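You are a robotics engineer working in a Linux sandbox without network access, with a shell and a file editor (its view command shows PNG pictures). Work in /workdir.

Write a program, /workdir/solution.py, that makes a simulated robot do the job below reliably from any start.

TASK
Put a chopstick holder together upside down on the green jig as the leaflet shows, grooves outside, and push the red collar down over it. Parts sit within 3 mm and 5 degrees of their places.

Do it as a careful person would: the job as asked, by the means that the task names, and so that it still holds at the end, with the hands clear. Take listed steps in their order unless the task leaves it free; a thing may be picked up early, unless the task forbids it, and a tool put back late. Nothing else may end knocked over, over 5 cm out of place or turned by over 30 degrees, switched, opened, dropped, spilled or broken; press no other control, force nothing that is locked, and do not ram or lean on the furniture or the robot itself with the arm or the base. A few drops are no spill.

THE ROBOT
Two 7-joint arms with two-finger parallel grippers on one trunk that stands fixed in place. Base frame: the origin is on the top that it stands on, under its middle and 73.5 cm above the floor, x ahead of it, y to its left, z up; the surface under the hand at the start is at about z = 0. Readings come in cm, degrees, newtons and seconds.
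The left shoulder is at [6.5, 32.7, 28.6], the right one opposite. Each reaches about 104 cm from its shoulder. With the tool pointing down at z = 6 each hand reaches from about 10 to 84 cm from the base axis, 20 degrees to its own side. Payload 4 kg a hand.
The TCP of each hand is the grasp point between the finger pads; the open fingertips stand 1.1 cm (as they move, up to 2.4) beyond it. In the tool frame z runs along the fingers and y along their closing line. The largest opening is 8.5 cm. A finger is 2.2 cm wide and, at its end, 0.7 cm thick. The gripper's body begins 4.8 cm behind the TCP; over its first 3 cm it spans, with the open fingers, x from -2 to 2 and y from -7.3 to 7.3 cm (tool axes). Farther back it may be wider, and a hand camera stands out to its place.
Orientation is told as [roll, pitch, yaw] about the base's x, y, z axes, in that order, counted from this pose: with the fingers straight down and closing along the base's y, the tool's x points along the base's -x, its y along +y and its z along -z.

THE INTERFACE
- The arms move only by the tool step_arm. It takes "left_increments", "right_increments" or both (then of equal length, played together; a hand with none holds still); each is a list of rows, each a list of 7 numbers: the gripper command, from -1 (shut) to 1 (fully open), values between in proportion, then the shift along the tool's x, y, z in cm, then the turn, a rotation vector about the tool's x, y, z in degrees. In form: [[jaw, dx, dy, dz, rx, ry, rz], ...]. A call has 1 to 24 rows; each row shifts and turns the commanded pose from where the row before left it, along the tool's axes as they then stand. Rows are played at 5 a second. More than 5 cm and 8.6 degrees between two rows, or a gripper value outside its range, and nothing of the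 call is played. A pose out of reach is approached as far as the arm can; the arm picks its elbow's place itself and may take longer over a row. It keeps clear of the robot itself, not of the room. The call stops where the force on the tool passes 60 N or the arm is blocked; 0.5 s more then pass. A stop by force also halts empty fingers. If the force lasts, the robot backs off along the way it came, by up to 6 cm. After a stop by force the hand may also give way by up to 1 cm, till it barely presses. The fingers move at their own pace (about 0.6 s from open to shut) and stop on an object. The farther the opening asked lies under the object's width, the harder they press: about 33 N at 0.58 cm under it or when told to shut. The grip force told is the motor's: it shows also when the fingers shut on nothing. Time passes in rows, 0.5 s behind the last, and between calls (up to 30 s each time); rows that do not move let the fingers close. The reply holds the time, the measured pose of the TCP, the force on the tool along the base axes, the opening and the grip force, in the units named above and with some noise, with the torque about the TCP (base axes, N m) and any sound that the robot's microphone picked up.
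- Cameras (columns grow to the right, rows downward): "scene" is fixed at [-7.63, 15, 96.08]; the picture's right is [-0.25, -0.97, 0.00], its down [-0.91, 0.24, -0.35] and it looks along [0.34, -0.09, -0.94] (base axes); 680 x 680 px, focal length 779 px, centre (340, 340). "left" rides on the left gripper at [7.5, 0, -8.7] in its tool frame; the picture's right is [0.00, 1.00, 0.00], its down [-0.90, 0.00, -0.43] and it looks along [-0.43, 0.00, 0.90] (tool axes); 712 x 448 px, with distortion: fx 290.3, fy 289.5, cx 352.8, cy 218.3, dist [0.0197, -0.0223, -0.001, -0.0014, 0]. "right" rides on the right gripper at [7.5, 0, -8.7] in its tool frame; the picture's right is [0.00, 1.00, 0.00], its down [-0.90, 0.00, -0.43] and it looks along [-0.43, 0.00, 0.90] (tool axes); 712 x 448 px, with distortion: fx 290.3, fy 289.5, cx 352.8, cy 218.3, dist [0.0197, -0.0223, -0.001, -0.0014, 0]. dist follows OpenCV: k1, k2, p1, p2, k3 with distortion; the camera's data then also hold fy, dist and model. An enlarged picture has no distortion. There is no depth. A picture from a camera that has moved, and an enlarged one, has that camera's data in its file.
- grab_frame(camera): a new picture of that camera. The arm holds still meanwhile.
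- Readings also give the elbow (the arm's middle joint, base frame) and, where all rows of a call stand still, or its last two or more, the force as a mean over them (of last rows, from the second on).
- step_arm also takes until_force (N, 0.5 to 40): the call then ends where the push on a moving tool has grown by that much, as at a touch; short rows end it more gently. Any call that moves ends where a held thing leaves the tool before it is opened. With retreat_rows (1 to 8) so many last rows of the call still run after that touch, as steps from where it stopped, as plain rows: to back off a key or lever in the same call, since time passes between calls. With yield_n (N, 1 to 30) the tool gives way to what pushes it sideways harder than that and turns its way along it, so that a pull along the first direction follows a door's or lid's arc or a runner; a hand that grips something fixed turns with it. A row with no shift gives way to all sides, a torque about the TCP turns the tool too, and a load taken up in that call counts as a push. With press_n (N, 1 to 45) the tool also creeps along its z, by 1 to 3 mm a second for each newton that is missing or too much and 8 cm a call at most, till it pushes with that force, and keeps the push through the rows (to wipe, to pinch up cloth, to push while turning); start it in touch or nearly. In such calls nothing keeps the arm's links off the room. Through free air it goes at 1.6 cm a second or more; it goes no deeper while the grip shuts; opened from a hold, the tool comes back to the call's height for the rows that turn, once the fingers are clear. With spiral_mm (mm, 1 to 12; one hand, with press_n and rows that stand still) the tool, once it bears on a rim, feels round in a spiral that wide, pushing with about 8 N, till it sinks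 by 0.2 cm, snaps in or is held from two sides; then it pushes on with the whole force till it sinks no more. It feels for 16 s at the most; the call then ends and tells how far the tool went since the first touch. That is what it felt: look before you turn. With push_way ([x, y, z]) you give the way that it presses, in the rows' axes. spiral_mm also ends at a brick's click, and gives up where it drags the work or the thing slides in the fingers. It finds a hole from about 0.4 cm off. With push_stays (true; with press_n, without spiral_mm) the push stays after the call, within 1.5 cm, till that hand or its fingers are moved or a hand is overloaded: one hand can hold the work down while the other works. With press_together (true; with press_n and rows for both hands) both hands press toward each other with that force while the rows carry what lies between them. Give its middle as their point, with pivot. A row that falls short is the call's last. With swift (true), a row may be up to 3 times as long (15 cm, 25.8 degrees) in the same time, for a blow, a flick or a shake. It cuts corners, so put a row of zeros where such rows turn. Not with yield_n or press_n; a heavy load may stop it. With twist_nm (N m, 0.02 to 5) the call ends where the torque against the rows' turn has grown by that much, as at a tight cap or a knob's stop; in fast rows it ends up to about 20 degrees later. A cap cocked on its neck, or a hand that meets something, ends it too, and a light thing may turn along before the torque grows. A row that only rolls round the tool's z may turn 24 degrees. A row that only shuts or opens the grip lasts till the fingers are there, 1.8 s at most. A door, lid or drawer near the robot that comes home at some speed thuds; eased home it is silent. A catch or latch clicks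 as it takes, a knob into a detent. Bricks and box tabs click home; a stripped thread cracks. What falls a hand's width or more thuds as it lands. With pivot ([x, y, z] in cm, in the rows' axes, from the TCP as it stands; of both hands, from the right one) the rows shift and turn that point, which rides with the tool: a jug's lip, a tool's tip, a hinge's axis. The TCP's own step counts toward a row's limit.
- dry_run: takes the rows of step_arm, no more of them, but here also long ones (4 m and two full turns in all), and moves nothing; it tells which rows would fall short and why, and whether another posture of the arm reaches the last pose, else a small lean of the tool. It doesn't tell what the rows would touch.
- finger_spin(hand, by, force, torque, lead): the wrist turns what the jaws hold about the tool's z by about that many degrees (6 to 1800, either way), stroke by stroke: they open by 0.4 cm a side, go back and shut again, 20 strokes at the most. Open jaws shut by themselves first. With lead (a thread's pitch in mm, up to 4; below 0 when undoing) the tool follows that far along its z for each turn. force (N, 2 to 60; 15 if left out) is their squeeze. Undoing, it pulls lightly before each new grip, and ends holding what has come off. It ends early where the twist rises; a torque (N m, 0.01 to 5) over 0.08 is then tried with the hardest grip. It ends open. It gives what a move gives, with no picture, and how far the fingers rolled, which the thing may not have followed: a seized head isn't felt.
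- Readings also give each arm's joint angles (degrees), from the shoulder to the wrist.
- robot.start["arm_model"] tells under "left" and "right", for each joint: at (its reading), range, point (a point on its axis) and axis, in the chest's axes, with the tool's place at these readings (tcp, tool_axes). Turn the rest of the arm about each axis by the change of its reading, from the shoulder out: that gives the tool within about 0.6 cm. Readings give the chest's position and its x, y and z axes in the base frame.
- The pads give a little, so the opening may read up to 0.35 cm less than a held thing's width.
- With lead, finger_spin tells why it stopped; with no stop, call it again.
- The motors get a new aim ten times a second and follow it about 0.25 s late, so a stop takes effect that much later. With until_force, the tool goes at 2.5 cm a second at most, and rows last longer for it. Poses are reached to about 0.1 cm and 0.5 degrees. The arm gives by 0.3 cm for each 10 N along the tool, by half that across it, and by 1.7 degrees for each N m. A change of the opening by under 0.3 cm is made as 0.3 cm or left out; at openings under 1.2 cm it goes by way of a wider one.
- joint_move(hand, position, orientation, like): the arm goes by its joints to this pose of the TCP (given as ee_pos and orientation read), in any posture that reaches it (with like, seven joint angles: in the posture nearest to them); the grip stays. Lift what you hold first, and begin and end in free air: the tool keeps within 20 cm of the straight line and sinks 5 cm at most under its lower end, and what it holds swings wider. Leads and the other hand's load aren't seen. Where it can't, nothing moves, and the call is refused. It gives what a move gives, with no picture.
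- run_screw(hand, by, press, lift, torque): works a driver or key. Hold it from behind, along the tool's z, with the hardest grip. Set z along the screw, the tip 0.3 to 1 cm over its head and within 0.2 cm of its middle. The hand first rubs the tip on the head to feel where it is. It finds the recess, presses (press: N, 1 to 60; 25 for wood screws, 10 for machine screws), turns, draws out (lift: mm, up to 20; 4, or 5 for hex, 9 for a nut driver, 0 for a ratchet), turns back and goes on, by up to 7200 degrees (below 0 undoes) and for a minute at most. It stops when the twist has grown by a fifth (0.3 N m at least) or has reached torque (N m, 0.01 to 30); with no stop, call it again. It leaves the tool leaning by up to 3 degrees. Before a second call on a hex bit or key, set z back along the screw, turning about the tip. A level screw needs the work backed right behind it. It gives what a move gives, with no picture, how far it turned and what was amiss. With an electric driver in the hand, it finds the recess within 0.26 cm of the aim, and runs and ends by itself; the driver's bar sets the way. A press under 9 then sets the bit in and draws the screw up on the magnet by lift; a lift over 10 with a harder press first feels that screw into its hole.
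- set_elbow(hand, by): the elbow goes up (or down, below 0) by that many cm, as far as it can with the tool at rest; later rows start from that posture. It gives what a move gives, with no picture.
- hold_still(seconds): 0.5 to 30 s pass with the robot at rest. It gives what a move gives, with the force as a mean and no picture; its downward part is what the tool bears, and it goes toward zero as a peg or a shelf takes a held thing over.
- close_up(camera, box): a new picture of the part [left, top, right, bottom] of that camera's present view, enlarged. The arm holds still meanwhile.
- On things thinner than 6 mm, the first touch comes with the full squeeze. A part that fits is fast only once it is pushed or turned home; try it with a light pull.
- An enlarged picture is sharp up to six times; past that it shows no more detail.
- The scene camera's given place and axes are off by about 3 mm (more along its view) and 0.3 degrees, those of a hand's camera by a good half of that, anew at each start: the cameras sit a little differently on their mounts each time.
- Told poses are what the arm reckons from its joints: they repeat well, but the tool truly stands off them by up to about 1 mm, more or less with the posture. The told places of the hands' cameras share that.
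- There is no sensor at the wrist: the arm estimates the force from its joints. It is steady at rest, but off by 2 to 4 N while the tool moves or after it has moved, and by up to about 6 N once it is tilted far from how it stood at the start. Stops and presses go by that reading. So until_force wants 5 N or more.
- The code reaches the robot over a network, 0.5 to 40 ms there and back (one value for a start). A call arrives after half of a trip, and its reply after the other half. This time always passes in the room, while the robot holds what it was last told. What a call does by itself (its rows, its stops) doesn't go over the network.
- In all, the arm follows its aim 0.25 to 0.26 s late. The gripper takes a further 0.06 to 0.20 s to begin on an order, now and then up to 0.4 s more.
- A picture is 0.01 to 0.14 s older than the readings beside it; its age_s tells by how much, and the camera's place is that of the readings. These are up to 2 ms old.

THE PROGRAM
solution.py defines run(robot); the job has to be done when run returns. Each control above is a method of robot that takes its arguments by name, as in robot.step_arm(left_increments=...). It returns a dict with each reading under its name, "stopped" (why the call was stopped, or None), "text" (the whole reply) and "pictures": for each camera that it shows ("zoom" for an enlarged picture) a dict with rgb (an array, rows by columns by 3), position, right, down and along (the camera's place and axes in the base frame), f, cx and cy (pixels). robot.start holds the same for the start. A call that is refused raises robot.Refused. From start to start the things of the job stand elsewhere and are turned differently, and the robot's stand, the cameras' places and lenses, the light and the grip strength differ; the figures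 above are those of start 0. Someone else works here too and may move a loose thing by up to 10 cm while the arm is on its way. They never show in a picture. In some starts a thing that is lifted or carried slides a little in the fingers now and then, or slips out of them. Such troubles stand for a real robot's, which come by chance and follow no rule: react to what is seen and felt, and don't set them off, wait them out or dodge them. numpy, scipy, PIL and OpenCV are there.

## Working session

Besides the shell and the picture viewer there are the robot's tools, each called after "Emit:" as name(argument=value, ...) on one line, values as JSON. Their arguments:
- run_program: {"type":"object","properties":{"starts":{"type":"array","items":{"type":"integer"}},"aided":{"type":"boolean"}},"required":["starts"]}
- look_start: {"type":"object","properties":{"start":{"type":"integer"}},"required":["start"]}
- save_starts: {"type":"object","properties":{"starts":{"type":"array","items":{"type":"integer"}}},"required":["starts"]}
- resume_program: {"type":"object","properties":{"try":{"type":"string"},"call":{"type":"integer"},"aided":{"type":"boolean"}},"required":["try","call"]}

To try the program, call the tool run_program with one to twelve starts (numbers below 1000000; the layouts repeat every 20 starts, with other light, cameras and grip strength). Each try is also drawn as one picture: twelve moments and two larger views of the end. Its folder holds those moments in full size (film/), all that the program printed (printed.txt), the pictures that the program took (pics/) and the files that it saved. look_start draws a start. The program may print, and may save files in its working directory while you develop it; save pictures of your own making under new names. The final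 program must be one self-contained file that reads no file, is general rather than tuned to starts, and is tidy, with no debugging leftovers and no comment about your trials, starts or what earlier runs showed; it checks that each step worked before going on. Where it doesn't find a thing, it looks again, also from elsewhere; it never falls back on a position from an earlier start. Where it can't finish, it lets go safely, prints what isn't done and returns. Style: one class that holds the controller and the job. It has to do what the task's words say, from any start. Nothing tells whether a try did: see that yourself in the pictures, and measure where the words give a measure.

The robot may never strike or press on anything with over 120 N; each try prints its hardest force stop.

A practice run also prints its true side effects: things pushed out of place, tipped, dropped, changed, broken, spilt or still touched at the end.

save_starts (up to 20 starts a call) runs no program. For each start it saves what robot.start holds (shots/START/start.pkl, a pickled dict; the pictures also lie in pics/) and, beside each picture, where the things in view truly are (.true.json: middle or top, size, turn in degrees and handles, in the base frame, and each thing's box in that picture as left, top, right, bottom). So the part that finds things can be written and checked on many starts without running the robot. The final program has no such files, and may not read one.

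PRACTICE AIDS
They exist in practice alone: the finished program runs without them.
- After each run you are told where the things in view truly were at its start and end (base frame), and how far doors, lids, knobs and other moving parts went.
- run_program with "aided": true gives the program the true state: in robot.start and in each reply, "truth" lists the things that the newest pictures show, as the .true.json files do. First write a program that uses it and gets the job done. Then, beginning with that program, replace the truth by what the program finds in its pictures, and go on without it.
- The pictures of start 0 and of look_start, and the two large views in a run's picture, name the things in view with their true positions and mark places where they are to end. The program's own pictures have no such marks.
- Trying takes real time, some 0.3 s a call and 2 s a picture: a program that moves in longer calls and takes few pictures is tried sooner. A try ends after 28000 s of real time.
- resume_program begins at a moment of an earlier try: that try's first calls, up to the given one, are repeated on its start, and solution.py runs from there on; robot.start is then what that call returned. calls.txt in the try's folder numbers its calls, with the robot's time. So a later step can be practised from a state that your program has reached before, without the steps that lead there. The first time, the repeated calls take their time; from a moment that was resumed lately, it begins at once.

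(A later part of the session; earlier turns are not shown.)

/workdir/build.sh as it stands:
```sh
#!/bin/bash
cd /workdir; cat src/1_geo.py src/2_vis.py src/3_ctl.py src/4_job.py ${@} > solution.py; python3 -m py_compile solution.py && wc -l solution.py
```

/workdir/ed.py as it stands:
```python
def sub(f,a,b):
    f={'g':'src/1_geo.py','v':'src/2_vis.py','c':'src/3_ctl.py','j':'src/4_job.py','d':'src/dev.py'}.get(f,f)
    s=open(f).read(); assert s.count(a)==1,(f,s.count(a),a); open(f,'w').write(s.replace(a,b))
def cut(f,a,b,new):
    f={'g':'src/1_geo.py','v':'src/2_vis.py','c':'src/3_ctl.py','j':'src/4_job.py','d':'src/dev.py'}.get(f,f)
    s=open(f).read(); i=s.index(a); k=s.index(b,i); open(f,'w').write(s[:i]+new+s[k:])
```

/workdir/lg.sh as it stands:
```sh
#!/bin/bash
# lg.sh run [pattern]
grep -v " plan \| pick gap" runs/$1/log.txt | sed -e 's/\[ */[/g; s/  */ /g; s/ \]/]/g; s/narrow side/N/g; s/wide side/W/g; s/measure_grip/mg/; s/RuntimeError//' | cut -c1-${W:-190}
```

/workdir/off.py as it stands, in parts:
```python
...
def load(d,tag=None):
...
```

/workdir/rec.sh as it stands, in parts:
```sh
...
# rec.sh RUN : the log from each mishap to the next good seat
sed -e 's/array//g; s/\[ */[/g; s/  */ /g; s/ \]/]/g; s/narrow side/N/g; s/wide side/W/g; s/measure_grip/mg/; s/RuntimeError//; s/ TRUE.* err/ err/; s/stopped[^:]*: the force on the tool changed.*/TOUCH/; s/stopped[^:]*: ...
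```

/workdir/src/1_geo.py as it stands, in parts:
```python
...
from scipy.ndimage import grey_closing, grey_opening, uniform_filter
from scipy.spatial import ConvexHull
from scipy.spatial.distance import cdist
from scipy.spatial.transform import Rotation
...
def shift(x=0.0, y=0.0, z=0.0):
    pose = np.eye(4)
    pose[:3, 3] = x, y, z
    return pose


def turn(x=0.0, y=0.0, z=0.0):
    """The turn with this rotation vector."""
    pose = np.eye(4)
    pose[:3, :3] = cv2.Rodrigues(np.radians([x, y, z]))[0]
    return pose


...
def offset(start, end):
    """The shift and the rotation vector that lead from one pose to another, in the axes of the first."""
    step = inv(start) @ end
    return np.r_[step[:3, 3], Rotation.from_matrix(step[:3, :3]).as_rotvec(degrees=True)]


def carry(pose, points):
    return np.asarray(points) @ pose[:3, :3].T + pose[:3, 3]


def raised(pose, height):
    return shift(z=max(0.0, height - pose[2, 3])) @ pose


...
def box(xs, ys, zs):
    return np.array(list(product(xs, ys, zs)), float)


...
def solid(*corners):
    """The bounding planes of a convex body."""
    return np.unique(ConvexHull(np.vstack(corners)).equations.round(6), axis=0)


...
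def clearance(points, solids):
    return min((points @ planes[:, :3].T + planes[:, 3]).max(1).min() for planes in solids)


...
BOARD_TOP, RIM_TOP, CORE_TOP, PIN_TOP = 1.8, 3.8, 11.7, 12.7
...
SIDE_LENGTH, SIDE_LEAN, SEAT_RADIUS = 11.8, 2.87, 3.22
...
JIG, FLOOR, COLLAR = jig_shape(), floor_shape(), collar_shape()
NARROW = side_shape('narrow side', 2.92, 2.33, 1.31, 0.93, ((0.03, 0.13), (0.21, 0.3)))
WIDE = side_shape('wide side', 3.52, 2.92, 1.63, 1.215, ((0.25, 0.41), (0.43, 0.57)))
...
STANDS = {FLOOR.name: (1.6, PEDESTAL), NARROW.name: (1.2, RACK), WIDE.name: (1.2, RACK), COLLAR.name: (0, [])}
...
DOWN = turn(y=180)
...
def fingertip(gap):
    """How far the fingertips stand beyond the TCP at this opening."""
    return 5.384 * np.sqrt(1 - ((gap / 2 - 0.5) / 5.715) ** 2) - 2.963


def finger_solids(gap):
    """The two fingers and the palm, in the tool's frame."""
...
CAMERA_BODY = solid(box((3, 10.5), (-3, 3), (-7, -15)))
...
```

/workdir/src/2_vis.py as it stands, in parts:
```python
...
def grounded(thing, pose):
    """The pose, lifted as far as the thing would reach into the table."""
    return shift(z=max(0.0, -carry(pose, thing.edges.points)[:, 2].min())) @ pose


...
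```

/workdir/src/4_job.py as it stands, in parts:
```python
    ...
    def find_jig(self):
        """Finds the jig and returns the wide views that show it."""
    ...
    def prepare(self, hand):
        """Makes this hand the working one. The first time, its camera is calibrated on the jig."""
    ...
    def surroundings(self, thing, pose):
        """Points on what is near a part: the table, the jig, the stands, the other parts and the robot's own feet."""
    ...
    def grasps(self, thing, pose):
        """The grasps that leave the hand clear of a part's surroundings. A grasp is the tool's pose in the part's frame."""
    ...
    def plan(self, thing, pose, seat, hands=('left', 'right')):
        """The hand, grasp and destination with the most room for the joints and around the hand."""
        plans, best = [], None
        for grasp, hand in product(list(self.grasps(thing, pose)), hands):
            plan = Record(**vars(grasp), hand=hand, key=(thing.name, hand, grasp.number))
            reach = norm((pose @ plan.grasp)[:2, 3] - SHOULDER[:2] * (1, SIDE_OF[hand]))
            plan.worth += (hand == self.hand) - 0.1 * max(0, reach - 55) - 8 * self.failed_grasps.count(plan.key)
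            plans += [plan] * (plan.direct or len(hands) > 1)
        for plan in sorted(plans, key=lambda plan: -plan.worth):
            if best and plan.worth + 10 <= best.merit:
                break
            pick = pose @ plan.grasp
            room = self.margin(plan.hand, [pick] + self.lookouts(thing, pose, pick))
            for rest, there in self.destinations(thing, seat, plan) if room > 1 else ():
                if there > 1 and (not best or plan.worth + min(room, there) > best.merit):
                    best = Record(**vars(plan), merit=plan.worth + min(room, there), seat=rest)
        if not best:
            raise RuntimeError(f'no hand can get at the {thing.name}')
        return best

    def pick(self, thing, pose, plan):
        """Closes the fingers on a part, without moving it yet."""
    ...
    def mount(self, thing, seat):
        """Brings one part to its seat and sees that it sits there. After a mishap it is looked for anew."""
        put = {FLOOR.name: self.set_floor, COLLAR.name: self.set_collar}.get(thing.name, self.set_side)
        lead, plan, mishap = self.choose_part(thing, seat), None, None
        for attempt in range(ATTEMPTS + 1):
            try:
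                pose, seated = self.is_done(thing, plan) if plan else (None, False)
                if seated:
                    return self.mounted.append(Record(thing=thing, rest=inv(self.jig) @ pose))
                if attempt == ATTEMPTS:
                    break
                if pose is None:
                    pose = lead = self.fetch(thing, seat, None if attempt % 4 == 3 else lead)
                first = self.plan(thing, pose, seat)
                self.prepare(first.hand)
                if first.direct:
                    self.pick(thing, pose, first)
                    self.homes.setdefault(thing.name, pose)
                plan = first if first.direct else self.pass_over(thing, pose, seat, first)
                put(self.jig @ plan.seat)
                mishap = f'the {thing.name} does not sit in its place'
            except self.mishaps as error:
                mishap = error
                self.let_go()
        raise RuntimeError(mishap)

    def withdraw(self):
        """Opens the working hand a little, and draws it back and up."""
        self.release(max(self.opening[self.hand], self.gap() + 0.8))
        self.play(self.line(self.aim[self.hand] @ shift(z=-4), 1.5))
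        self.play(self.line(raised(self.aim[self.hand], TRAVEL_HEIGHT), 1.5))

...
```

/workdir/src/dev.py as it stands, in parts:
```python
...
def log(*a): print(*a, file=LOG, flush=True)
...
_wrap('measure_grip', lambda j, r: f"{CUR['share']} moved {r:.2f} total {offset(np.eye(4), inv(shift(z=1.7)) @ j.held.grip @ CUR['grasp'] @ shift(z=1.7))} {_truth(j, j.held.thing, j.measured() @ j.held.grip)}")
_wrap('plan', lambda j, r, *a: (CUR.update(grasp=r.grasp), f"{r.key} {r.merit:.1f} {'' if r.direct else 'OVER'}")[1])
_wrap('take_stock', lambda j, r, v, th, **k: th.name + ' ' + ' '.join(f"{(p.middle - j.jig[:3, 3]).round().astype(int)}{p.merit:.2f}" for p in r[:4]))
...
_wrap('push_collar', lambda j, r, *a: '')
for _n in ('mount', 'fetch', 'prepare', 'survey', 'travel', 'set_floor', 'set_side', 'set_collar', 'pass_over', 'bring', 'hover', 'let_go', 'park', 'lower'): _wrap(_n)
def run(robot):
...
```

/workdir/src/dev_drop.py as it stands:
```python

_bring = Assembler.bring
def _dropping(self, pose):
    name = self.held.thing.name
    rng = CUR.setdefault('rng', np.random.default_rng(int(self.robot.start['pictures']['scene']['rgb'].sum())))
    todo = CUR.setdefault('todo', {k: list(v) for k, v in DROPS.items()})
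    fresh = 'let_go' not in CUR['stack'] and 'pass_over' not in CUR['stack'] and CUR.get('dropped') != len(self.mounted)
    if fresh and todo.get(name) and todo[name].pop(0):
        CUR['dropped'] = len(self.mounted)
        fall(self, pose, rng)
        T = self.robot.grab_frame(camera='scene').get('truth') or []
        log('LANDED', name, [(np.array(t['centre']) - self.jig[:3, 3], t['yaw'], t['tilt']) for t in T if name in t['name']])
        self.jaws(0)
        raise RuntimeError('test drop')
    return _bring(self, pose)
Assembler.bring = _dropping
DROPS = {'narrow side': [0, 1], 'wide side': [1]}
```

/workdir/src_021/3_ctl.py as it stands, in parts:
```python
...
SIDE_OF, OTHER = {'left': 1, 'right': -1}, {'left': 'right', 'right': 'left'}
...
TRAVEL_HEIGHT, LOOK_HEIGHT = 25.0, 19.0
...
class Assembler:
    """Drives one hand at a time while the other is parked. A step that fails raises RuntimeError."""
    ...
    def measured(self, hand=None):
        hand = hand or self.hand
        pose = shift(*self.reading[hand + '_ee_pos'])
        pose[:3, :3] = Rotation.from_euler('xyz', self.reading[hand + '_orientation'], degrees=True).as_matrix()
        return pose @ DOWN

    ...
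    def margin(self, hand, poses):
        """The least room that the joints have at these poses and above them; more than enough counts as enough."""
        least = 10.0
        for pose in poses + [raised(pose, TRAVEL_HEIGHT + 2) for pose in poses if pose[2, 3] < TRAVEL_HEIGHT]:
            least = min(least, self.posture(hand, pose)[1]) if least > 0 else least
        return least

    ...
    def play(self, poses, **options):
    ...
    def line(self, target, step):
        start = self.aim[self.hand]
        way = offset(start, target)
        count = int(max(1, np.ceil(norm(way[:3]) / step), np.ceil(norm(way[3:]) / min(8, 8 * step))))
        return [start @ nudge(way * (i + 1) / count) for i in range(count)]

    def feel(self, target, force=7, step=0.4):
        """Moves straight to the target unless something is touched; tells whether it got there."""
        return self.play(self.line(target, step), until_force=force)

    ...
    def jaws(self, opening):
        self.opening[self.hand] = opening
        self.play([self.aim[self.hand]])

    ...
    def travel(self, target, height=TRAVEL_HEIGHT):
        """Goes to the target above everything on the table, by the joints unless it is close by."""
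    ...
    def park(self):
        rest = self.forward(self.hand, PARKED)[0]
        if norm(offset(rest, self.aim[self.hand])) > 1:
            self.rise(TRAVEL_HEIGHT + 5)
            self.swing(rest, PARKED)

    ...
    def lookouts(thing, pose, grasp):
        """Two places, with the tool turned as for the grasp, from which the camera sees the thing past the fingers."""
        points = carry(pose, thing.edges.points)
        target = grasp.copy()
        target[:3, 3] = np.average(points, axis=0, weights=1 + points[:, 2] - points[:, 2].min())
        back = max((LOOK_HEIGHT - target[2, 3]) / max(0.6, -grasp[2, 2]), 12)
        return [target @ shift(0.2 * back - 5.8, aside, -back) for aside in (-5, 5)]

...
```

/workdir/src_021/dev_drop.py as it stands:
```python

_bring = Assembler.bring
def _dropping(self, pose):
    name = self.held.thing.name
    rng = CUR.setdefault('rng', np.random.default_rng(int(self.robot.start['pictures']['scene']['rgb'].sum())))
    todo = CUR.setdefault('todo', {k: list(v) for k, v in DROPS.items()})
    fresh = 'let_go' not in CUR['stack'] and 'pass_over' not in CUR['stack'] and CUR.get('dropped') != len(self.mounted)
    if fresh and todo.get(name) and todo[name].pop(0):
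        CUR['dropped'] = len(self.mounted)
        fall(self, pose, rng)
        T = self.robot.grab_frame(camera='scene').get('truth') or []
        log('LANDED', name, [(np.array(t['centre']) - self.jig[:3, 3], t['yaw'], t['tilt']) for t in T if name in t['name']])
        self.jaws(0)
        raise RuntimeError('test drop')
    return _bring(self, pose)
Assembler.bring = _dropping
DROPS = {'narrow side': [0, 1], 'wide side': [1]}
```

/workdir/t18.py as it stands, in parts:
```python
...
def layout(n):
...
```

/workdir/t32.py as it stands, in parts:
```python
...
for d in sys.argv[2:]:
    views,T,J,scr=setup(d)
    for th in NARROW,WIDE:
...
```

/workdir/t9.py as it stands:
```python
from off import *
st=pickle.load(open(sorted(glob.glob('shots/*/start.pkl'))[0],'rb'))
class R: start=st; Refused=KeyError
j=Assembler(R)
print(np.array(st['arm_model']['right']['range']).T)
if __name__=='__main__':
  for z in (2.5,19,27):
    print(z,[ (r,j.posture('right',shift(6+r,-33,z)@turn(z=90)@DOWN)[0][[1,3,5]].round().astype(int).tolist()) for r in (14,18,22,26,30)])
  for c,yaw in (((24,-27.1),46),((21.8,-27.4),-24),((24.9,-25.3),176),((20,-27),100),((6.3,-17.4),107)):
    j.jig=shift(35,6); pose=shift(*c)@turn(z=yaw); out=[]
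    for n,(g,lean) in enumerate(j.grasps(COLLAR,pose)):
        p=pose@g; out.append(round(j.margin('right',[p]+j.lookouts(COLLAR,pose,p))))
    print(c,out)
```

```bash
cd /workdir && sed -i 's/    views,T,J,scr=setup(d)/    try: views,T,J,scr=setup(d)\n    except Exception: continue/' t32.py && (OMP_NUM_THREADS=1 python3 t32.py 0 018_start0 018_start1 018_start10 018_start2 > v/s0.txt 2>&1 & OMP_NUM_THREADS=1 python3 t32.py 2 018_start3 018_start4 018_start5 018_start7 020_start0 > v/s1.txt 2>&1; wait); cat v/s1.txt | grep -v 175. | sed 's/_start/ /'
cat > t33.py <<'E'
from t18 import *
TH={t.name:t for t in (JIG,FLOOR,COLLAR,NARROW,WIDE)}
CASES=[c for f in sorted(glob.glob('v/fallen?.pkl')) for c in pickle.load(open(f,'rb'))]
def scene(c):
    d,name,J,pose,t=c; th=TH[name]; parts=layout(int(d.split('start')[1])%20); rel=(pose@th.middle)[:3,3]-J[:3,3]
    k=(1 if rel[1]>0 else 2) if th is NARROW else (3 if rel[1]<0 else 4)
    j.mounted=[Record(thing=t,rest=s) for t,p,s in parts[:k]]; j.loose=j.loose[k+1:]; j.hand='left'
    return th,grounded(th,pose),parts[k][2],rel
if __name__=='__main__':
  for i,c in enumerate(CASES):
    th,pose,seat,rel=scene(c); G=list(j.grasps(th,pose))
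    try: r=j.plan(th,pose,seat); r=f'{r.hand} site {r.number//7} {r.merit:.0f} direct {r.direct}'
    except RuntimeError: r='FAIL'
    print(i,c[0][:3],th.name[0],rel.round(1),'tilt',c[4]['tilt'],'normal z %.2f'%abs(pose[2,0]),len(G),r)
E
python3 t33.py | tail -n +3
```

```text
018 3 w [  3.1 -12.6   3.7] 79 rank 0 [(0.2, 0.84), (3.4, 0.32), (4.7, 0.31)]
018 4 n [ 11.8 -19.    1. ] 96 rank 0 [(0.2, 0.81), (44.5, 0.54), (40.7, 0.53), (36.4, 0.45)]
018 4 w [ 9.8 17.   2.3] 109 rank 0 [(0.1, 0.76), (5.3, 0.5)]
018 4 w [ 4.1 -9.5  5.9] 77 rank 0 [(0.2, 0.79), (4.8, 0.35)]
018 5 w [4.6 9.  5.9] 0 rank 0 [(0.0, 0.76)]
018 5 w [ -3.2 -10.5   5.1] 115 rank 0 [(0.2, 0.68), (21.1, 0.57), (3.5, 0.35)]
018 7 w [ 4.  13.   4.7] 90 rank 0 [(0.3, 0.79), (3.0, 0.58), (3.5, 0.37)]
018 7 w [ -4.1 -10.1   5.2] 116 rank 0 [(0.0, 0.79), (3.5, 0.35)]
020 0 w [ -2.9 -17.1   0.3] 90 rank 0 [(0.1, 0.72)]
0 018 n [  4.1 -37.2   3.3] tilt 100 normal z 0.00 27 right site 4 0 direct False
1 018 w [ 4.2 10.5  5.8] tilt 79 normal z 0.00 26 left site 8 1 direct False
2 018 w [ -0.9 -15.8   3.2] tilt 93 normal z 0.01 20 left site 24 1 direct False
3 018 w [-9.4 11.1  0.3] tilt 90 normal z 1.00 8 left site 22 -2 direct False
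4 018 w [10.4 -8.7  1.3] tilt 91 normal z 0.95 32 right site 11 -4 direct False
5 018 w [ 2.1 16.8  8.7] tilt 19 normal z 0.32 40 right site 2 11 direct True
6 018 w [ 11.9 -17.6   0.9] tilt 96 normal z 0.99 78 left site 9 1 direct False
7 019 n [ 9.  -2.2  2.6] tilt 112 normal z 0.92 72 right site 17 -7 direct False
8 019 n [ 1.  -4.6  7.3] tilt 23 normal z 0.38 0 FAIL
9 019 w [ -2.6 -21.5   0.3] tilt 90 normal z 1.00 0 FAIL
10 019 n [10.9 -3.3  0.3] tilt 90 normal z 1.00 0 FAIL
11 019 n [ 3.  27.5  8.7] tilt 12 normal z 0.21 28 right site 2 7 direct True
12 019 n [ -7.2 -14.7   4.2] tilt 93 normal z 0.00 25 left site 4 1 direct False
13 019 w [10.4 -2.5  1.3] tilt 91 normal z 0.94 52 left site 7 -3 direct False
14 019 n [ 5.6 27.4  8.8] tilt 17 normal z 0.29 40 left site 0 15 direct True
15 019 n [ 24.3 -47.3   2.6] tilt 93 normal z 0.01 28 right site 8 0 direct False
16 019 w [  8.8 -16.9   6.4] tilt 59 normal z 0.86 69 left site 9 -2 direct False
17 019 n [  4.1 -37.3   3.3] tilt 100 normal z 0.01 28 right site 4 -0 direct False
18 019 w [ -5.  -20.4   0.3] tilt 90 normal z 1.00 50 left site 6 -3 direct False
19 019 n [ 3.  27.5  8.7] tilt 10 normal z 0.19 28 left site 0 16 direct True
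20 019 n [ 12.2 -19.6   0.9] tilt 94 normal z 1.00 56 left site 5 -2 direct False
21 019 n [-9.7  9.9  1.2] tilt 91 normal z 0.93 41 right site 23 -6 direct False
22 019 w [ 6.  -6.2  3.6] tilt 70 normal z 0.86 36 right site 10 -9 direct False
23 019 n [-2.7 15.3  0.3] tilt 90 normal z 1.00 0 FAIL
24 019 n [ 10.9 -27.6   2. ] tilt 107 normal z 0.96 84 right site 9 -10 direct False
25 019 w [  4.  -13.4   4.7] tilt 90 normal z 0.00 28 left site 4 2 direct False
26 020 n [ 10.3 -11.9   1.8] tilt 92 normal z 0.83 0 FAIL
27 018 w [  3.1 -12.6   3.7] tilt 79 normal z 0.97 5 right site 25 -12 direct False
28 018 n [ 11.8 -19.    1. ] tilt 96 normal z 0.99 26 right site 25 -9 direct False
29 018 w [ 9.8 17.   2.3] tilt 109 normal z 0.95 78 left site 17 -13 direct False
30 018 w [ 4.1 -9.5  5.9] tilt 77 normal z 0.00 28 left site 8 1 direct False
31 018 w [4.6 9.  5.9] tilt 0 normal z 0.00 28 left site 0 16 direct True
32 018 w [ -3.2 -10.5   5.1] tilt 115 normal z 0.05 28 left site 4 -1 direct False
33 018 w [ 4.  13.   4.7] tilt 90 normal z 0.00 28 left site 4 2 direct False
34 018 w [ -4.1 -10.1   5.2] tilt 116 normal z 0.05 28 left site 12 -5 direct False
35 020 w [ -2.9 -17.1   0.3] tilt 90 normal z 1.00 0 FAIL
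```

```bash
cd /workdir && python3 - <<'E'
from ed import *
sub('g',"from scipy.spatial import ConvexHull\n","from scipy.spatial import ConvexHull, KDTree\n")
sub('j',"""        if not best:
            raise RuntimeError(f'no hand can get at the {thing.name}')
        return best

""","""        best = best or len(hands) > 1 and self.plan_drag(thing, pose)
        if not best:
            raise RuntimeError(f'no hand can get at the {thing.name}')
        return best

    def plan_drag(self, thing, pose):
        \"\"\"The hand, its pose and the way to slide a lying part into the open under the shut fingertips; else None.\"\"\"
        points, body = self.surroundings(thing, pose), carry(pose, thing.edges.points)
        obstacles, plans = KDTree(points[points[:, 2] > 0, :2]), []

        def room(way):
            return min(3.0, obstacles.query((body + way)[:, :2])[0].min())

        way = max(box(range(-8, 9), range(-8, 9), [0]), key=lambda way: room(way) + 0.3 * room(way / 2) - 0.2 * norm(way))
        for hand, yaw in product(SIDE_OF, range(0, 360, 45)) if body[:, 2].max() < 7.5 and way.any() else ():
            tool = shift(z=fingertip(0)) @ shift(*(pose @ thing.middle)[:3, 3]) @ turn(z=yaw) @ DOWN
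            ends = [tool, shift(*way) @ tool]
            free = min(clearance(carry(inv(end), points), finger_solids(0) + [CAMERA_BODY]) for end in ends)
            if free > 0 and self.margin(hand, ends + self.lookouts(thing, pose, tool)) > 1:
                plans.append(Record(hand=hand, grasp=inv(pose) @ tool, way=way, merit=min(free, 1) + 0.01 * tool[0, 0]))
        return max(plans, key=lambda plan: plan.merit, default=None)

    def drag(self, pose, plan):
        \"\"\"Slides a lying part along the plan's way, and returns where it should be then.\"\"\"
        self.travel(raised(pose @ plan.grasp, LOOK_HEIGHT))
        self.jaws(0)
        self.feel(pose @ plan.grasp)
        if norm(offset(pose @ plan.grasp, self.measured())[:3]) < 3.5:
            self.play(self.line(shift(*plan.way) @ self.aim[self.hand], 0.4), press_n=7)
        self.aim[self.hand] = self.measured()
        self.park()
        return shift(*plan.way) @ pose

""")
sub('j',"merit=plan.worth + min(room, there), seat=rest)","merit=plan.worth + min(room, there), seat=rest, way=None)")
sub('j',"""                self.prepare(first.hand)
                if first.direct:
""","""                self.prepare(first.hand)
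                if first.way is not None:
                    lead = self.drag(pose, first)
                    continue
                if first.direct:
""")
sub('d',"""f"{r.key} {r.merit:.1f} {'' if r.direct else 'OVER'}")[1])""","""f"{r.key} {r.merit:.1f} {'' if r.direct else 'OVER'}" if r.way is None else f"DRAG {r.hand} {r.way}")[1])""")
sub('d',"'let_go', 'park', 'lower')","'let_go', 'park', 'lower', 'drag', 'convey')")
sub('t33.py',"r=f'{r.hand} site {r.number//7} {r.merit:.0f} direct {r.direct}'","r=f'{r.hand} site {r.number//7} {r.merit:.0f} direct {r.direct}' if r.way is None else f'DRAG {r.hand} {r.way} {(pose@r.grasp)[:2,0]} {r.merit:.2f} then {len(list(j.grasps(th,shift(*r.way)@pose)))}'")
E
time python3 t33.py | grep "DRAG\|FAIL"
```

```text
8 019 n [ 1.  -4.6  7.3] tilt 23 normal z 0.38 0 FAIL
9 019 w [ -2.6 -21.5   0.3] tilt 90 normal z 1.00 0 DRAG right [-3.  0.  0.] [ 1. -0.] 0.36 then 56
10 019 n [10.9 -3.3  0.3] tilt 90 normal z 1.00 0 DRAG left [3. 0. 0.] [ 1. -0.] 0.45 then 56
23 019 n [-2.7 15.3  0.3] tilt 90 normal z 1.00 0 FAIL
26 020 n [ 10.3 -11.9   1.8] tilt 92 normal z 0.83 0 DRAG right [ 6. -1.  0.] [ 1. -0.] 1.01 then 0
35 020 w [ -2.9 -17.1   0.3] tilt 90 normal z 1.00 0 DRAG left [-3.  0.  0.] [ 1. -0.] 0.37 then 56
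real	1m24.744s
user	1m22.701s
sys	0m2.184s
```

```bash
cd /workdir && cat > t34.py <<'E'
from t33 import *
th,pose,seat,rel=scene(CASES[23]); print(pose[:3,2]); points, body = j.surroundings(th, pose), carry(pose, th.edges.points)
ob=KDTree(points[points[:, 2] > 0, :2])
print(np.array([[ob.query((body+(x,y,0))[:,:2])[0].min() for y in range(-8,9,2)] for x in range(-8,9,2)]).round(1))
for d in ((0,0),(-1,0),(-1,1),(-1,2),(-2,0),(-2,-1),(-3,-1),(0,4),(-1,6),(-1,8)): print(d,len(list(j.grasps(th,shift(*d)@pose))))
E
python3 t34.py | tail -n +3
```

```text
[ 0.09 -1.    0.  ]
[[0.  0.  0.1 0.1 0.1 0.1 0.1 0.1 0. ]
 [0.  0.  0.1 0.  0.4 0.5 0.6 0.7 0.1]
 [0.  0.  0.1 0.1 0.6 0.3 0.1 0.  0.1]
 [0.  0.  0.1 0.1 0.1 0.1 0.1 0.  0.1]
 [0.  0.  0.1 0.1 0.8 0.8 0.8 0.8 0.8]
 [0.  0.  0.1 0.  0.  0.  0.  0.  0. ]
 [0.  0.  0.  0.  0.  0.  0.  0.  0. ]
 [0.  0.  0.  0.  0.  0.  0.  0.  0. ]
 [0.  0.  0.  0.  0.  0.  0.  0.  0. ]]
(0, 0) 0
(-1, 0) 28
(-1, 1) 20
(-1, 2) 10
(-2, 0) 26
(-2, -1) 36
(-3, -1) 50
(0, 4) 0
(-1, 6) 38
(-1, 8) 56
```

```bash
cd /workdir && python3 - <<'E'
from ed import *
cut('j',"""        points, body = self.surroundings(thing, pose), carry(pose, thing.edges.points)
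        obstacles""","""            tool = shift(z=fingertip(0))""","""        points, body = self.surroundings(thing, pose), carry(pose, thing.edges.points)
        if body[:, 2].max() > 7.5:
            return None
        obstacles, plans = KDTree(points[points[:, 2] > 0, :2]), []

        def gain(way):
            room = [min(3.0, obstacles.query((body + share * way)[:, :2])[0].min()) for share in (0.5, 1)]
            return sum(np.sqrt(room)) + 0.04 * min(40, len(list(self.grasps(thing, shift(*way) @ pose)))) - 0.25 * norm(way)

        way = max((carry(turn(z=angle), [length, 0, 0]) for angle in range(0, 360, 45) for length in (1.5, 3.5, 7)), key=gain)
        for hand, yaw in product(SIDE_OF, range(0, 360, 45)):
""")
E
time python3 t33.py | grep "DRAG\|FAIL"
cat > src/dev_resume.py <<'E'

# resumes a try in which a side lies on the table: state is injected from the known geometry
_work = Assembler.work
def _resumed(self):
    import json, glob
    side_seat = shift(SEAT_RADIUS, 0, BOARD_TOP) @ turn(y=-SIDE_LEAN)
    self.hand = 'left'; self.withdraw(); self.park(); self.hand = 'right'; self.withdraw(); self.park()
    self.find_jig(); self.first_views = {}
    J = shift(*self.jig[:3, 3])
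    T = self.robot.grab_frame(camera='scene').get('truth') or []
    log([(t['name'][0], np.array(t['centre']) - J[:3, 3], t['tilt']) for t in T])
    cases = [c for f in sorted(glob.glob('/workdir/v/fallen?.pkl')) for c in pickle.load(open(f, 'rb'))]
    for th, x, y in (FLOOR, -8, 19), (NARROW, 4, 27.5), (NARROW, 4, -27.5), (WIDE, 4, 17), (WIDE, 4, -17):
        self.stands += [Record(points=(q := carry(J @ shift(x, y), b)), solid=solid(q)) for b in STANDS[th.name][1]]
    for t in T:
        r = np.array(t['centre']) - J[:3, 3]; th = NARROW if 'narrow' in t['name'] else WIDE if 'wide' in t['name'] else None
        if 'floor' in t['name'] and norm(r[:2]) < 1: self.mounted.append(Record(thing=FLOOR, rest=shift(z=CORE_TOP)))
        if th and norm(r[:2]) < 3.6 and t['tilt'] < 6: self.mounted.append(Record(thing=th, rest=turn(z=90 * round(np.arctan2(r[1], r[0]) / np.pi * 2)) @ side_seat))
        if th and abs(r[0] - 4) < .3 and abs(r[2] - 7.1) < .15: self.loose.append(Record(thing=th, pose=shift(*t['centre'][:2], 1.2), middle=np.array(t['centre'])))
    for c in cases:
        if c[0] in RESUME and norm(np.array(c[4]['centre']) - J[:3, 3] - RESUME[c[0]][0]) < 1 and any(norm(np.array(c[4]['centre']) - t['centre']) < .5 for t in T):
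            th = NARROW if 'narrow' in c[1] else WIDE
            self.choose_part = lambda *a: grounded(th, c[3])
            log('case', c[0]); self.mount(th, turn(z=RESUME[c[0]][1]) @ side_seat); print('mounted'); break
    self.park()
Assembler.work = _resumed
RESUME = {'020_start0': ((-2.9, -17.1, .3), 180), '020_start1': ((10.3, -11.9, 1.8), -90), '019_start13': ((10.9, -3.3, .3), -90), '019_start9': ((-2.7, 15.3, .3), 90), '019_start11': ((-2.6, -21.5, .3), 180)}
_init = Assembler.__init__
def _init2(self, robot):
    if 'arm_model' not in robot.start: print('no model'); robot.start['arm_model'] = pickle.load(open('/workdir/shots/0/start.pkl', 'rb'))['arm_model']
    _init(self, robot)
Assembler.__init__ = _init2
E
./build.sh src/dev.py src/dev_resume.py; for r in 020_start0 020_start1 019_start13 019_start9 019_start11; do echo $r; grep -n "LANDED\|DROP" runs/$r/log.txt | tail -2 | cut -c1-120; grep "test drop" runs/$r/log.txt | cut -c1-40; tail -1 runs/$r/calls.txt; done
```

```text
8 019 n [ 1.  -4.6  7.3] tilt 23 normal z 0.38 0 FAIL
9 019 w [ -2.6 -21.5   0.3] tilt 90 normal z 1.00 0 DRAG left [-3.5  0.   0. ] [ 0.71 -0.71] 0.36 then 56
10 019 n [10.9 -3.3  0.3] tilt 90 normal z 1.00 0 DRAG left [3.5 0.  0. ] [ 1. -0.] 0.45 then 56
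23 019 n [-2.7 15.3  0.3] tilt 90 normal z 1.00 0 DRAG left [-1.06 -1.06  0.  ] [ 0.71 -0.71] 0.32 then 38
26 020 n [ 10.3 -11.9   1.8] tilt 92 normal z 0.83 0 DRAG right [7. 0. 0.] [ 1. -0.] 1.01 then 0
35 020 w [ -2.9 -17.1   0.3] tilt 90 normal z 1.00 0 DRAG left [-3.5  0.   0. ] [ 1. -0.] 0.37 then 56
1362 solution.py
020_start0
51:DROP [  3.58 -13.99  27.07] 0.63
52:LANDED wide side [(array([ 3.99, 17.01,  7.1 ]), -90.0, 0), (array([ -3.01, -16.99,   0.3 ]), -177.0, 90)]
  !! 236 470.2 mount/set_side RuntimeErr
  !! 299 562.5 mount/set_side RuntimeErr
475 904.7 s joint_move
020_start1
24:DROP [ 1.68 -8.48 27.05] 0.63
25:LANDED narrow side [(array([-0.02,  2.87,  7.7 ]), -180.0, 3), (array([ 10.28, -11.93,   1.8 ]), -134.0, 92)]
  !! 147 323.7 mount/set_side RuntimeErr
295 633.5 s joint_move
019_start13
24:DROP [  3.88 -13.05  28.36] 0.75
30:DROP [  4.   -16.18  18.93] 0.23
171 364.4 s grab_frame
019_start9
23:DROP [  4.   -26.69  18.95] 0.07
29:DROP [  4.01 -16.17  18.92] 0.31
172 401.6 s grab_frame
019_start11
25:DROP [ 0.91 -6.82 27.04] 0.87
32:DROP [ 1.77 -8.34 27.05] 0.47
175 400.5 s grab_frame
real	3m48.109s
user	3m43.824s
sys	0m4.419s
```

Emit:
resume_program(try="020_start0", call=475, aided=true)

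```text
start 0: the program ran to its end; ended at 1302 s after 159 calls; force stops 0; side effects: none; picture: runs/023_start0/film.png
truly, at the start (base frame, cm): wide side middle [34.0, 18.0, 7.1], turned -90.0 degrees; narrow side middle [34.0, 28.5, 7.1], turned -90.0 degrees; wide side middle [34.0, -16.0, 7.1], turned -90.0 degrees; narrow side middle [34.0, -26.5, 7.1], turned -90.0 degrees; square floor middle [22.0, 20.0, 1.9], turned -70.0 degrees; red collar middle [6.5, -13.1, 0.8], turned 19.0 degrees; leaflet middle [50.4, -6.7, 13.3], turned -93.0 degrees; g clamp middle [59.0, 48.0, 1.3], turned -70.0 degrees
truly, at the end (base frame, cm): wide side middle [27.1, 0.9, 7.7], turned -90.0 degrees; narrow side middle [30.0, 4.2, 7.7], turned 180.0 degrees; wide side middle [23.8, -18.0, 0.3], turned 12.0 degrees; narrow side middle [30.0, -2.2, 7.7], turned 0.0 degrees; square floor middle [30.0, 1.0, 12.0], turned 179.0 degrees; red collar middle [6.5, -13.1, 0.8], turned 19.0 degrees
mounted
['side does not go into trough', 'pose is out of reach of right hand', 'pose is out of reach of right hand', 'pose is out of reach of right hand']
```

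Emit:
resume_program(try="020_start1", call=295, aided=true)

```text
start 1: the program ran to its end; ended at 1115 s after 186 calls; force stops 0; side effects: none; picture: runs/024_start1/film.png
truly, at the start (base frame, cm): wide side middle [39.0, 13.0, 7.1], turned -90.0 degrees; narrow side middle [39.0, 23.5, 7.1], turned -90.0 degrees; wide side middle [39.0, -21.0, 7.1], turned -90.0 degrees; narrow side middle [39.0, -31.5, 7.1], turned -90.0 degrees; square floor middle [27.0, 15.0, 1.9], turned -70.0 degrees; red collar middle [16.6, -14.1, 0.8], turned -38.0 degrees; leaflet middle [59.0, -11.7, 13.3], turned -86.0 degrees; g clamp middle [64.0, 43.0, 1.3], turned -70.0 degrees
truly, at the end (base frame, cm): wide side middle [39.0, 13.0, 7.1], turned -90.0 degrees; narrow side middle [35.0, -1.1, 7.7], turned -180.0 degrees; wide side middle [39.0, -21.0, 7.1], turned -90.0 degrees; narrow side middle [35.0, -6.9, 7.7], turned 0.0 degrees; square floor middle [35.0, -4.0, 11.9], turned -180.0 degrees; red collar middle [16.6, -14.1, 0.8], turned -38.0 degrees
mounted
[]
```

```bash
cd /workdir && W=160 ./lg.sh 023_start0 | sed 's/array//g; s/ TRUE.* err/ err/' | cut -c1-150; grep " plan " runs/023_start0/log.txt | cut -c1-90; echo; sed -e 's/array//g; s/\[ */[/g; s/  */ /g; s/ TRUE.* err/ err/' runs/024_start1/log.txt | cut -c1-150
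```

```text
[('w', ([-3.18, -0.05, 7.7]), 0), ('n', ([0.02, 3.15, 7.7]), 0), ('w', ([-2.98, -17.05, 0.3]), 90), ('n', ([0.02, -3.25, 7.7]), 0), ('s', ar
case 020_start0
59 1065s v12-14 l examine W 0.98 [0.04 -0.1 0.17 0. 0.01 -0.64] at [-2.85 -17.13 0.36] err [-0.11 0.16 0.1]
 grooves (0.01, None)
73 1130s v14-16 l examine W 0.97 [0.01 0.01 -0.2 2.58 0.27 1.14] at [-6.45 -16.97 0.4] err [-0.14 0.17 0.06]
 grooves (None, 0.01)
108 1225s v20-22 r examine W 0.86 [0.03 0.12 -0.29 0.33 0.75 0.33] at [1.15 -10.83 22.58] err [-0.01 0.04 -0.1]
122 1260s v22-23 r mg 0.96 moved 0.13 total [-0.09 -0.04 0.04 -0.08 0.35 0.21] err [-0.07 -0.04 -0.08]
 stop 125 set_side/lower [26.94, 1.94, 16.03] [-1.5, 1.7, -0.1] stopped in row 6 (right hand): the force on the tool changed by as muc
129 1268s v23-24 r mg 0.91 moved 0.04 total [-0.08 -0.03 0.05 0.1 0.24 0.18] err [-0.05 -0.02 -0.09]
 stop 132 set_side/lower [26.94, 1.92, 16.03] [0.3, 0.1, -0.1] stopped in row 5 (right hand): the force on the tool changed by as muc
136 1274s v24-25 r mg 0.91 moved 0.08 total [-0.06 -0.09 0.07 0.18 0.31 0.19] err [-0.08 0.01 -0.09]
 stop 139 set_side/lower [26.93, 1.84, 16.04] [-2.3, 0.3, 0.4] stopped in row 5 (right hand): the force on the tool changed by as muc
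143 1282s v25-26 r mg 0.96 moved 0.06 total [-0.06 -0.03 0.08 0.22 0.27 0.27] err [-0.04 -0.02 -0.12]
 !! 144 1282.9 mount/set_side ('the side does not go into the trough')
 !! 145 1284.2 mount/let_go/bring/convey/travel ('the pose is out of reach of the right hand')
 !! 146 1285.3 mount/let_go/bring/convey/travel ('the pose is out of reach of the right hand')
 !! 147 1286.6 mount/let_go/bring/convey/travel ('the pose is out of reach of the right hand')
 stop 148 let_go/lower [26.08, 0.71, 23.87] [-2.2, -0.2, -1.7] stopped in row 13 (right hand): the force on the tool changed by as mu
157 1297s v26-28 r inspect W 0.98 [-0.07 0.08 -0.11 0.04 0.29 -0.08] ok=True err [0. 0.03 -0.12]
cpu 100 pics 28
36 970s v8-8 l plan DRAG left [-3.5  0.   0. ]
59 1065s v14-14 l plan DRAG left [-3.5  0.   0. ]
66 1120s v14-14 l plan ('wide side', 'left', 70) -0.7 OVER
73 1130s v16-16 l plan ('wide side', 'left', 70) -0.7 OVER
102 1208s v20-20 r plan ('wide side', 'right', 0) 12.5 
108 1225s v22-22 r plan ('wide side', 'right', 0) 12.4 

[('w', ([3.92, 17.02, 7.1 ]), 0), ('n', ([-0.08, 2.92, 7.7 ]), 3), ('w', ([3.92, -16.98, 7.1 ]), 0), ('n', ([10.22, -11.88, 1.8 ]), 92), ('s', ([-0.08
case 020_start1
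36 697s v8-8 l plan DRAG right [7. 0. 0.]
60 777s v12-14 r examine narrow side 0.92 [-0.05 -0.01 0. 0.5 0.19 2.05] at [10.29 -11.92 1.8 ] err [0.05 0.05 0. ]
 grooves (0.42, None)
60 777s v14-14 r plan DRAG right [7. 0. 0.]
 stop 64 drag [45.32, -15.87, 5.19] [0.5, -0.1, -0.3] stopped in row 13 (right hand): the force on the tool changed by as mu
67 817s v14-14 r plan DRAG right [1.5 0. 0. ]
74 847s v14-16 r examine narrow side 0.37 None at [17.33 -11.87 1.8 ] 
102 910s v24-24 l take_stock narrow side [12 -11 1]0.73 [0 18 6]0.54 [1 18 3]0.51
102 910s v24-24 l plan ('narrow side', 'right', 35) -2.8 OVER
112 953s v24-26 r examine narrow side 0.96 [-0.16 -0.01 0.03 -0.15 0.68 -0.79] at [11.99 -11.49 1.36] err [0. -0.01 -0.03]
 grooves (0.38, None)
112 953s v26-26 r plan ('narrow side', 'right', 35) -1.7 OVER
137 1019s v30-30 r pick gap 5.44
141 1034s v30-30 l plan ('narrow side', 'left', 0) 12.5 
147 1052s v30-32 l examine narrow side 0.88 [-0. -0.15 -0.04 -1.87 -0.93 2.2 ] at [-4.01 9.47 22.79] err [-0.06 -0.08 -0.01]
147 1052s v32-32 l plan ('narrow side', 'left', 0) 12.4 
152 1062s v32-32 l pick gap 0.56
168 1092s v32-33 l measure_grip 1.0 moved 0.11 total [-0.03 -0.08 -0.05 -0.11 -0.17 0.21] err [0. -0.04 -0.11]
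184 1110s v33-35 l inspect narrow side 0.95 [0.04 -0.02 -0.05 0.07 -0.45 0.04] ok=True err [-0.01 -0.06 -0.06]
cpu 108 pics 35
```

```bash
cd /workdir && rm -rf src_021 && cp -r src src_024 && sed -i "s/^DROPS = .*/DROPS = {'floor': [1], 'collar': [1]}/" src/dev_drop.py && ./build.sh src/dev.py src/dev_falls.py src/dev_drop.py
```

```text
1370 solution.py
```

Emit:
run_program(starts=[73,75,76,77,78,79], aided=true)

```text
start 73: the program ran to its end; ended at 1134 s after 567 calls; force stops 0; side effects: none; picture: runs/025_start73/film.png
truly, at the start (base frame, cm): wide side middle [34.0, 23.0, 7.1], turned -90.0 degrees; narrow side middle [34.0, 33.5, 7.1], turned -90.0 degrees; wide side middle [34.0, -11.0, 7.1], turned -90.0 degrees; narrow side middle [34.0, -21.5, 7.1], turned -90.0 degrees; square floor middle [22.0, 25.0, 1.9], turned -70.0 degrees; red collar middle [21.6, -11.4, 0.8], turned -163.0 degrees; leaflet middle [55.0, -0.6, 13.3], turned -94.0 degrees; g clamp middle [59.0, 53.0, 1.3], turned -70.0 degrees
truly, at the end (base frame, cm): wide side middle [32.9, 6.0, 7.7], turned 90.0 degrees; narrow side middle [30.0, 8.9, 7.7], turned 180.0 degrees; wide side middle [27.1, 6.0, 7.7], turned -90.0 degrees; narrow side middle [30.0, 3.1, 7.7], turned 0.0 degrees; square floor middle [30.0, 6.0, 12.0], turned 0.0 degrees; red collar middle [30.0, 6.0, 10.4], turned 90.0 degrees
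The holder is put together and the collar is pushed down.
['test drop', 'floor slipped out of fingers', 'fingers did not close on floor', 'narrow side slipped out of fingers', 'test drop']

start 75: the program ran to its end; ended at 645 s after 350 calls; force stops 0; side effects: none; picture: runs/025_start75/film.png
truly, at the start (base frame, cm): wide side middle [39.0, 23.0, 7.1], turned -90.0 degrees; narrow side middle [39.0, 33.5, 7.1], turned -90.0 degrees; wide side middle [39.0, -11.0, 7.1], turned -90.0 degrees; narrow side middle [39.0, -21.5, 7.1], turned -90.0 degrees; square floor middle [27.0, 25.0, 1.9], turned -70.0 degrees; red collar middle [27.8, -13.4, 0.8], turned 111.0 degrees; leaflet middle [56.4, 10.0, 13.3], turned -98.0 degrees; g clamp middle [64.0, 53.0, 1.3], turned -70.0 degrees
truly, at the end (base frame, cm): wide side middle [37.9, 6.0, 7.7], turned 90.0 degrees; narrow side middle [35.0, 8.9, 7.7], turned -180.0 degrees; wide side middle [32.1, 6.0, 7.7], turned -90.0 degrees; narrow side middle [35.0, 3.1, 7.7], turned 0.0 degrees; square floor middle [35.0, 6.0, 12.0], turned -180.0 degrees; red collar middle [35.0, 6.0, 10.4], turned 90.0 degrees
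The holder is put together and the collar is pushed down.
['test drop', 'test drop']

start 76: the program ran to its end; ended at 854 s after 424 calls; force stops 0; side effects: none; picture: runs/025_start76/film.png
truly, at the start (base frame, cm): wide side middle [39.0, 23.0, 7.1], turned -90.0 degrees; narrow side middle [39.0, 33.5, 7.1], turned -90.0 degrees; wide side middle [39.0, -11.0, 7.1], turned -90.0 degrees; narrow side middle [39.0, -21.5, 7.1], turned -90.0 degrees; square floor middle [27.0, 25.0, 1.9], turned -70.0 degrees; red collar middle [22.3, -17.8, 0.8], turned -30.0 degrees; leaflet middle [58.9, 3.1, 13.3], turned -81.0 degrees
truly, at the end (base frame, cm): wide side middle [37.9, 6.0, 7.7], turned 90.0 degrees; narrow side middle [35.0, 8.9, 7.7], turned 180.0 degrees; wide side middle [32.1, 6.0, 7.7], turned -90.0 degrees; narrow side middle [35.0, 3.1, 7.7], turned 0.0 degrees; square floor middle [35.0, 6.0, 12.0], turned -90.0 degrees; red collar middle [35.0, 6.0, 10.4], turned 90.0 degrees
The holder is put together and the collar is pushed down.
['test drop', 'test drop']

start 77: the program ran to its end; ended at 1558 s after 818 calls; force stops 0; side effects: none; picture: runs/025_start77/film.png
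truly, at the start (base frame, cm): wide side middle [39.0, 13.0, 7.1], turned -90.0 degrees; narrow side middle [39.0, 23.5, 7.1], turned -90.0 degrees; wide side middle [39.0, -21.0, 7.1], turned -90.0 degrees; narrow side middle [39.0, -31.5, 7.1], turned -90.0 degrees; square floor middle [27.0, 15.0, 1.9], turned -70.0 degrees; red collar middle [15.1, -13.4, 0.8], turned -116.0 degrees; leaflet middle [56.2, -0.5, 13.3], turned -84.0 degrees
truly, at the end (base frame, cm): wide side middle [37.9, -4.6, 8.7], turned 90.0 degrees; narrow side middle [35.0, -0.8, 7.7], turned 180.0 degrees; wide side middle [32.1, -4.6, 8.7], turned -90.0 degrees; narrow side middle [35.0, -7.2, 7.7], turned 0.0 degrees; square floor middle [35.0, -4.0, 12.0], turned -90.0 degrees; red collar middle [35.0, -2.6, 12.4], turned -90.0 degrees
Not done: the collar (no collar is to be seen within reach).
['test drop', 'test drop', 'collar does not go over sides', 'collar does not go over sides', 'collar is not seen in hand', 'collar is not seen in hand', 'no collar is to be seen within rea']

start 78: the program ran to its end; ended at 1500 s after 583 calls; force stops 0; side effects: none; picture: runs/025_start78/film.png
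truly, at the start (base frame, cm): wide side middle [39.0, 33.0, 7.1], turned -90.0 degrees; narrow side middle [39.0, 43.5, 7.1], turned -90.0 degrees; wide side middle [39.0, -1.0, 7.1], turned -90.0 degrees; narrow side middle [39.0, -11.5, 7.1], turned -90.0 degrees; square floor middle [27.0, 35.0, 1.9], turned -70.0 degrees; red collar middle [14.0, -5.5, 0.8], turned 113.0 degrees; leaflet middle [60.7, 21.9, 13.3], turned -100.0 degrees; g clamp middle [64.0, 63.0, 1.3], turned -70.0 degrees
truly, at the end (base frame, cm): wide side middle [39.0, 33.0, 7.1], turned -90.0 degrees; narrow side middle [39.0, 43.5, 7.1], turned -90.0 degrees; wide side middle [39.0, -1.0, 7.1], turned -90.0 degrees; narrow side middle [39.0, -11.5, 7.1], turned -90.0 degrees; square floor middle [42.9, 29.6, 2.4], turned -106.0 degrees; red collar middle [14.0, -5.5, 0.8], turned 113.0 degrees
Not done: the floor, the left narrow side, the right narrow side, the near wide side, the far wide side, the collar (no floor is to be seen within reach).
['test drop', 'no hand can get at floor', 'no hand can get at floor', 'no hand can get at floor', 'no hand can get at floor', 'no hand can get at floor', 'no hand can get at floor', 'no hand can get at floor', 'no hand can get at floor', 'no hand can get at floor', 'no hand can get at floor', 'no hand can get at floor', 'no hand can get at floor', 'no hand can get at floor', 'no hand can get at floor', 'no hand can get at floor', 'no hand can get at floor', 'no hand can get at floor', 'no hand can get at floor', 'no hand can get at floor', 'no hand can get at floor', 'no floor is to be seen within reac']

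start 79: the program ran to its end; ended at 1026 s after 538 calls; force stops 0; side effects: none; picture: runs/025_start79/film.png
truly, at the start (base frame, cm): wide side middle [34.0, 23.0, 7.1], turned -90.0 degrees; narrow side middle [34.0, 33.5, 7.1], turned -90.0 degrees; wide side middle [34.0, -11.0, 7.1], turned -90.0 degrees; narrow side middle [34.0, -21.5, 7.1], turned -90.0 degrees; square floor middle [22.0, 25.0, 1.9], turned -70.0 degrees; red collar middle [20.2, -21.8, 0.8], turned 121.0 degrees; leaflet middle [52.3, 7.9, 13.3], turned -100.0 degrees; g clamp middle [59.0, 53.0, 1.3], turned -70.0 degrees
truly, at the end (base frame, cm): wide side middle [33.5, -2.0, 5.9], turned -85.0 degrees; narrow side middle [28.8, 18.2, 1.5], turned -151.0 degrees; wide side middle [21.4, 9.3, 2.7], turned -101.0 degrees; narrow side middle [29.8, 3.1, 7.7], turned 0.0 degrees; square floor middle [29.9, 6.1, 12.0], turned -2.0 degrees; red collar middle [29.9, 5.8, 10.0], turned 87.0 degrees
Not done: the collar (no collar is to be seen within reach).
['test drop', 'test drop', 'no collar is to be seen within rea']
```

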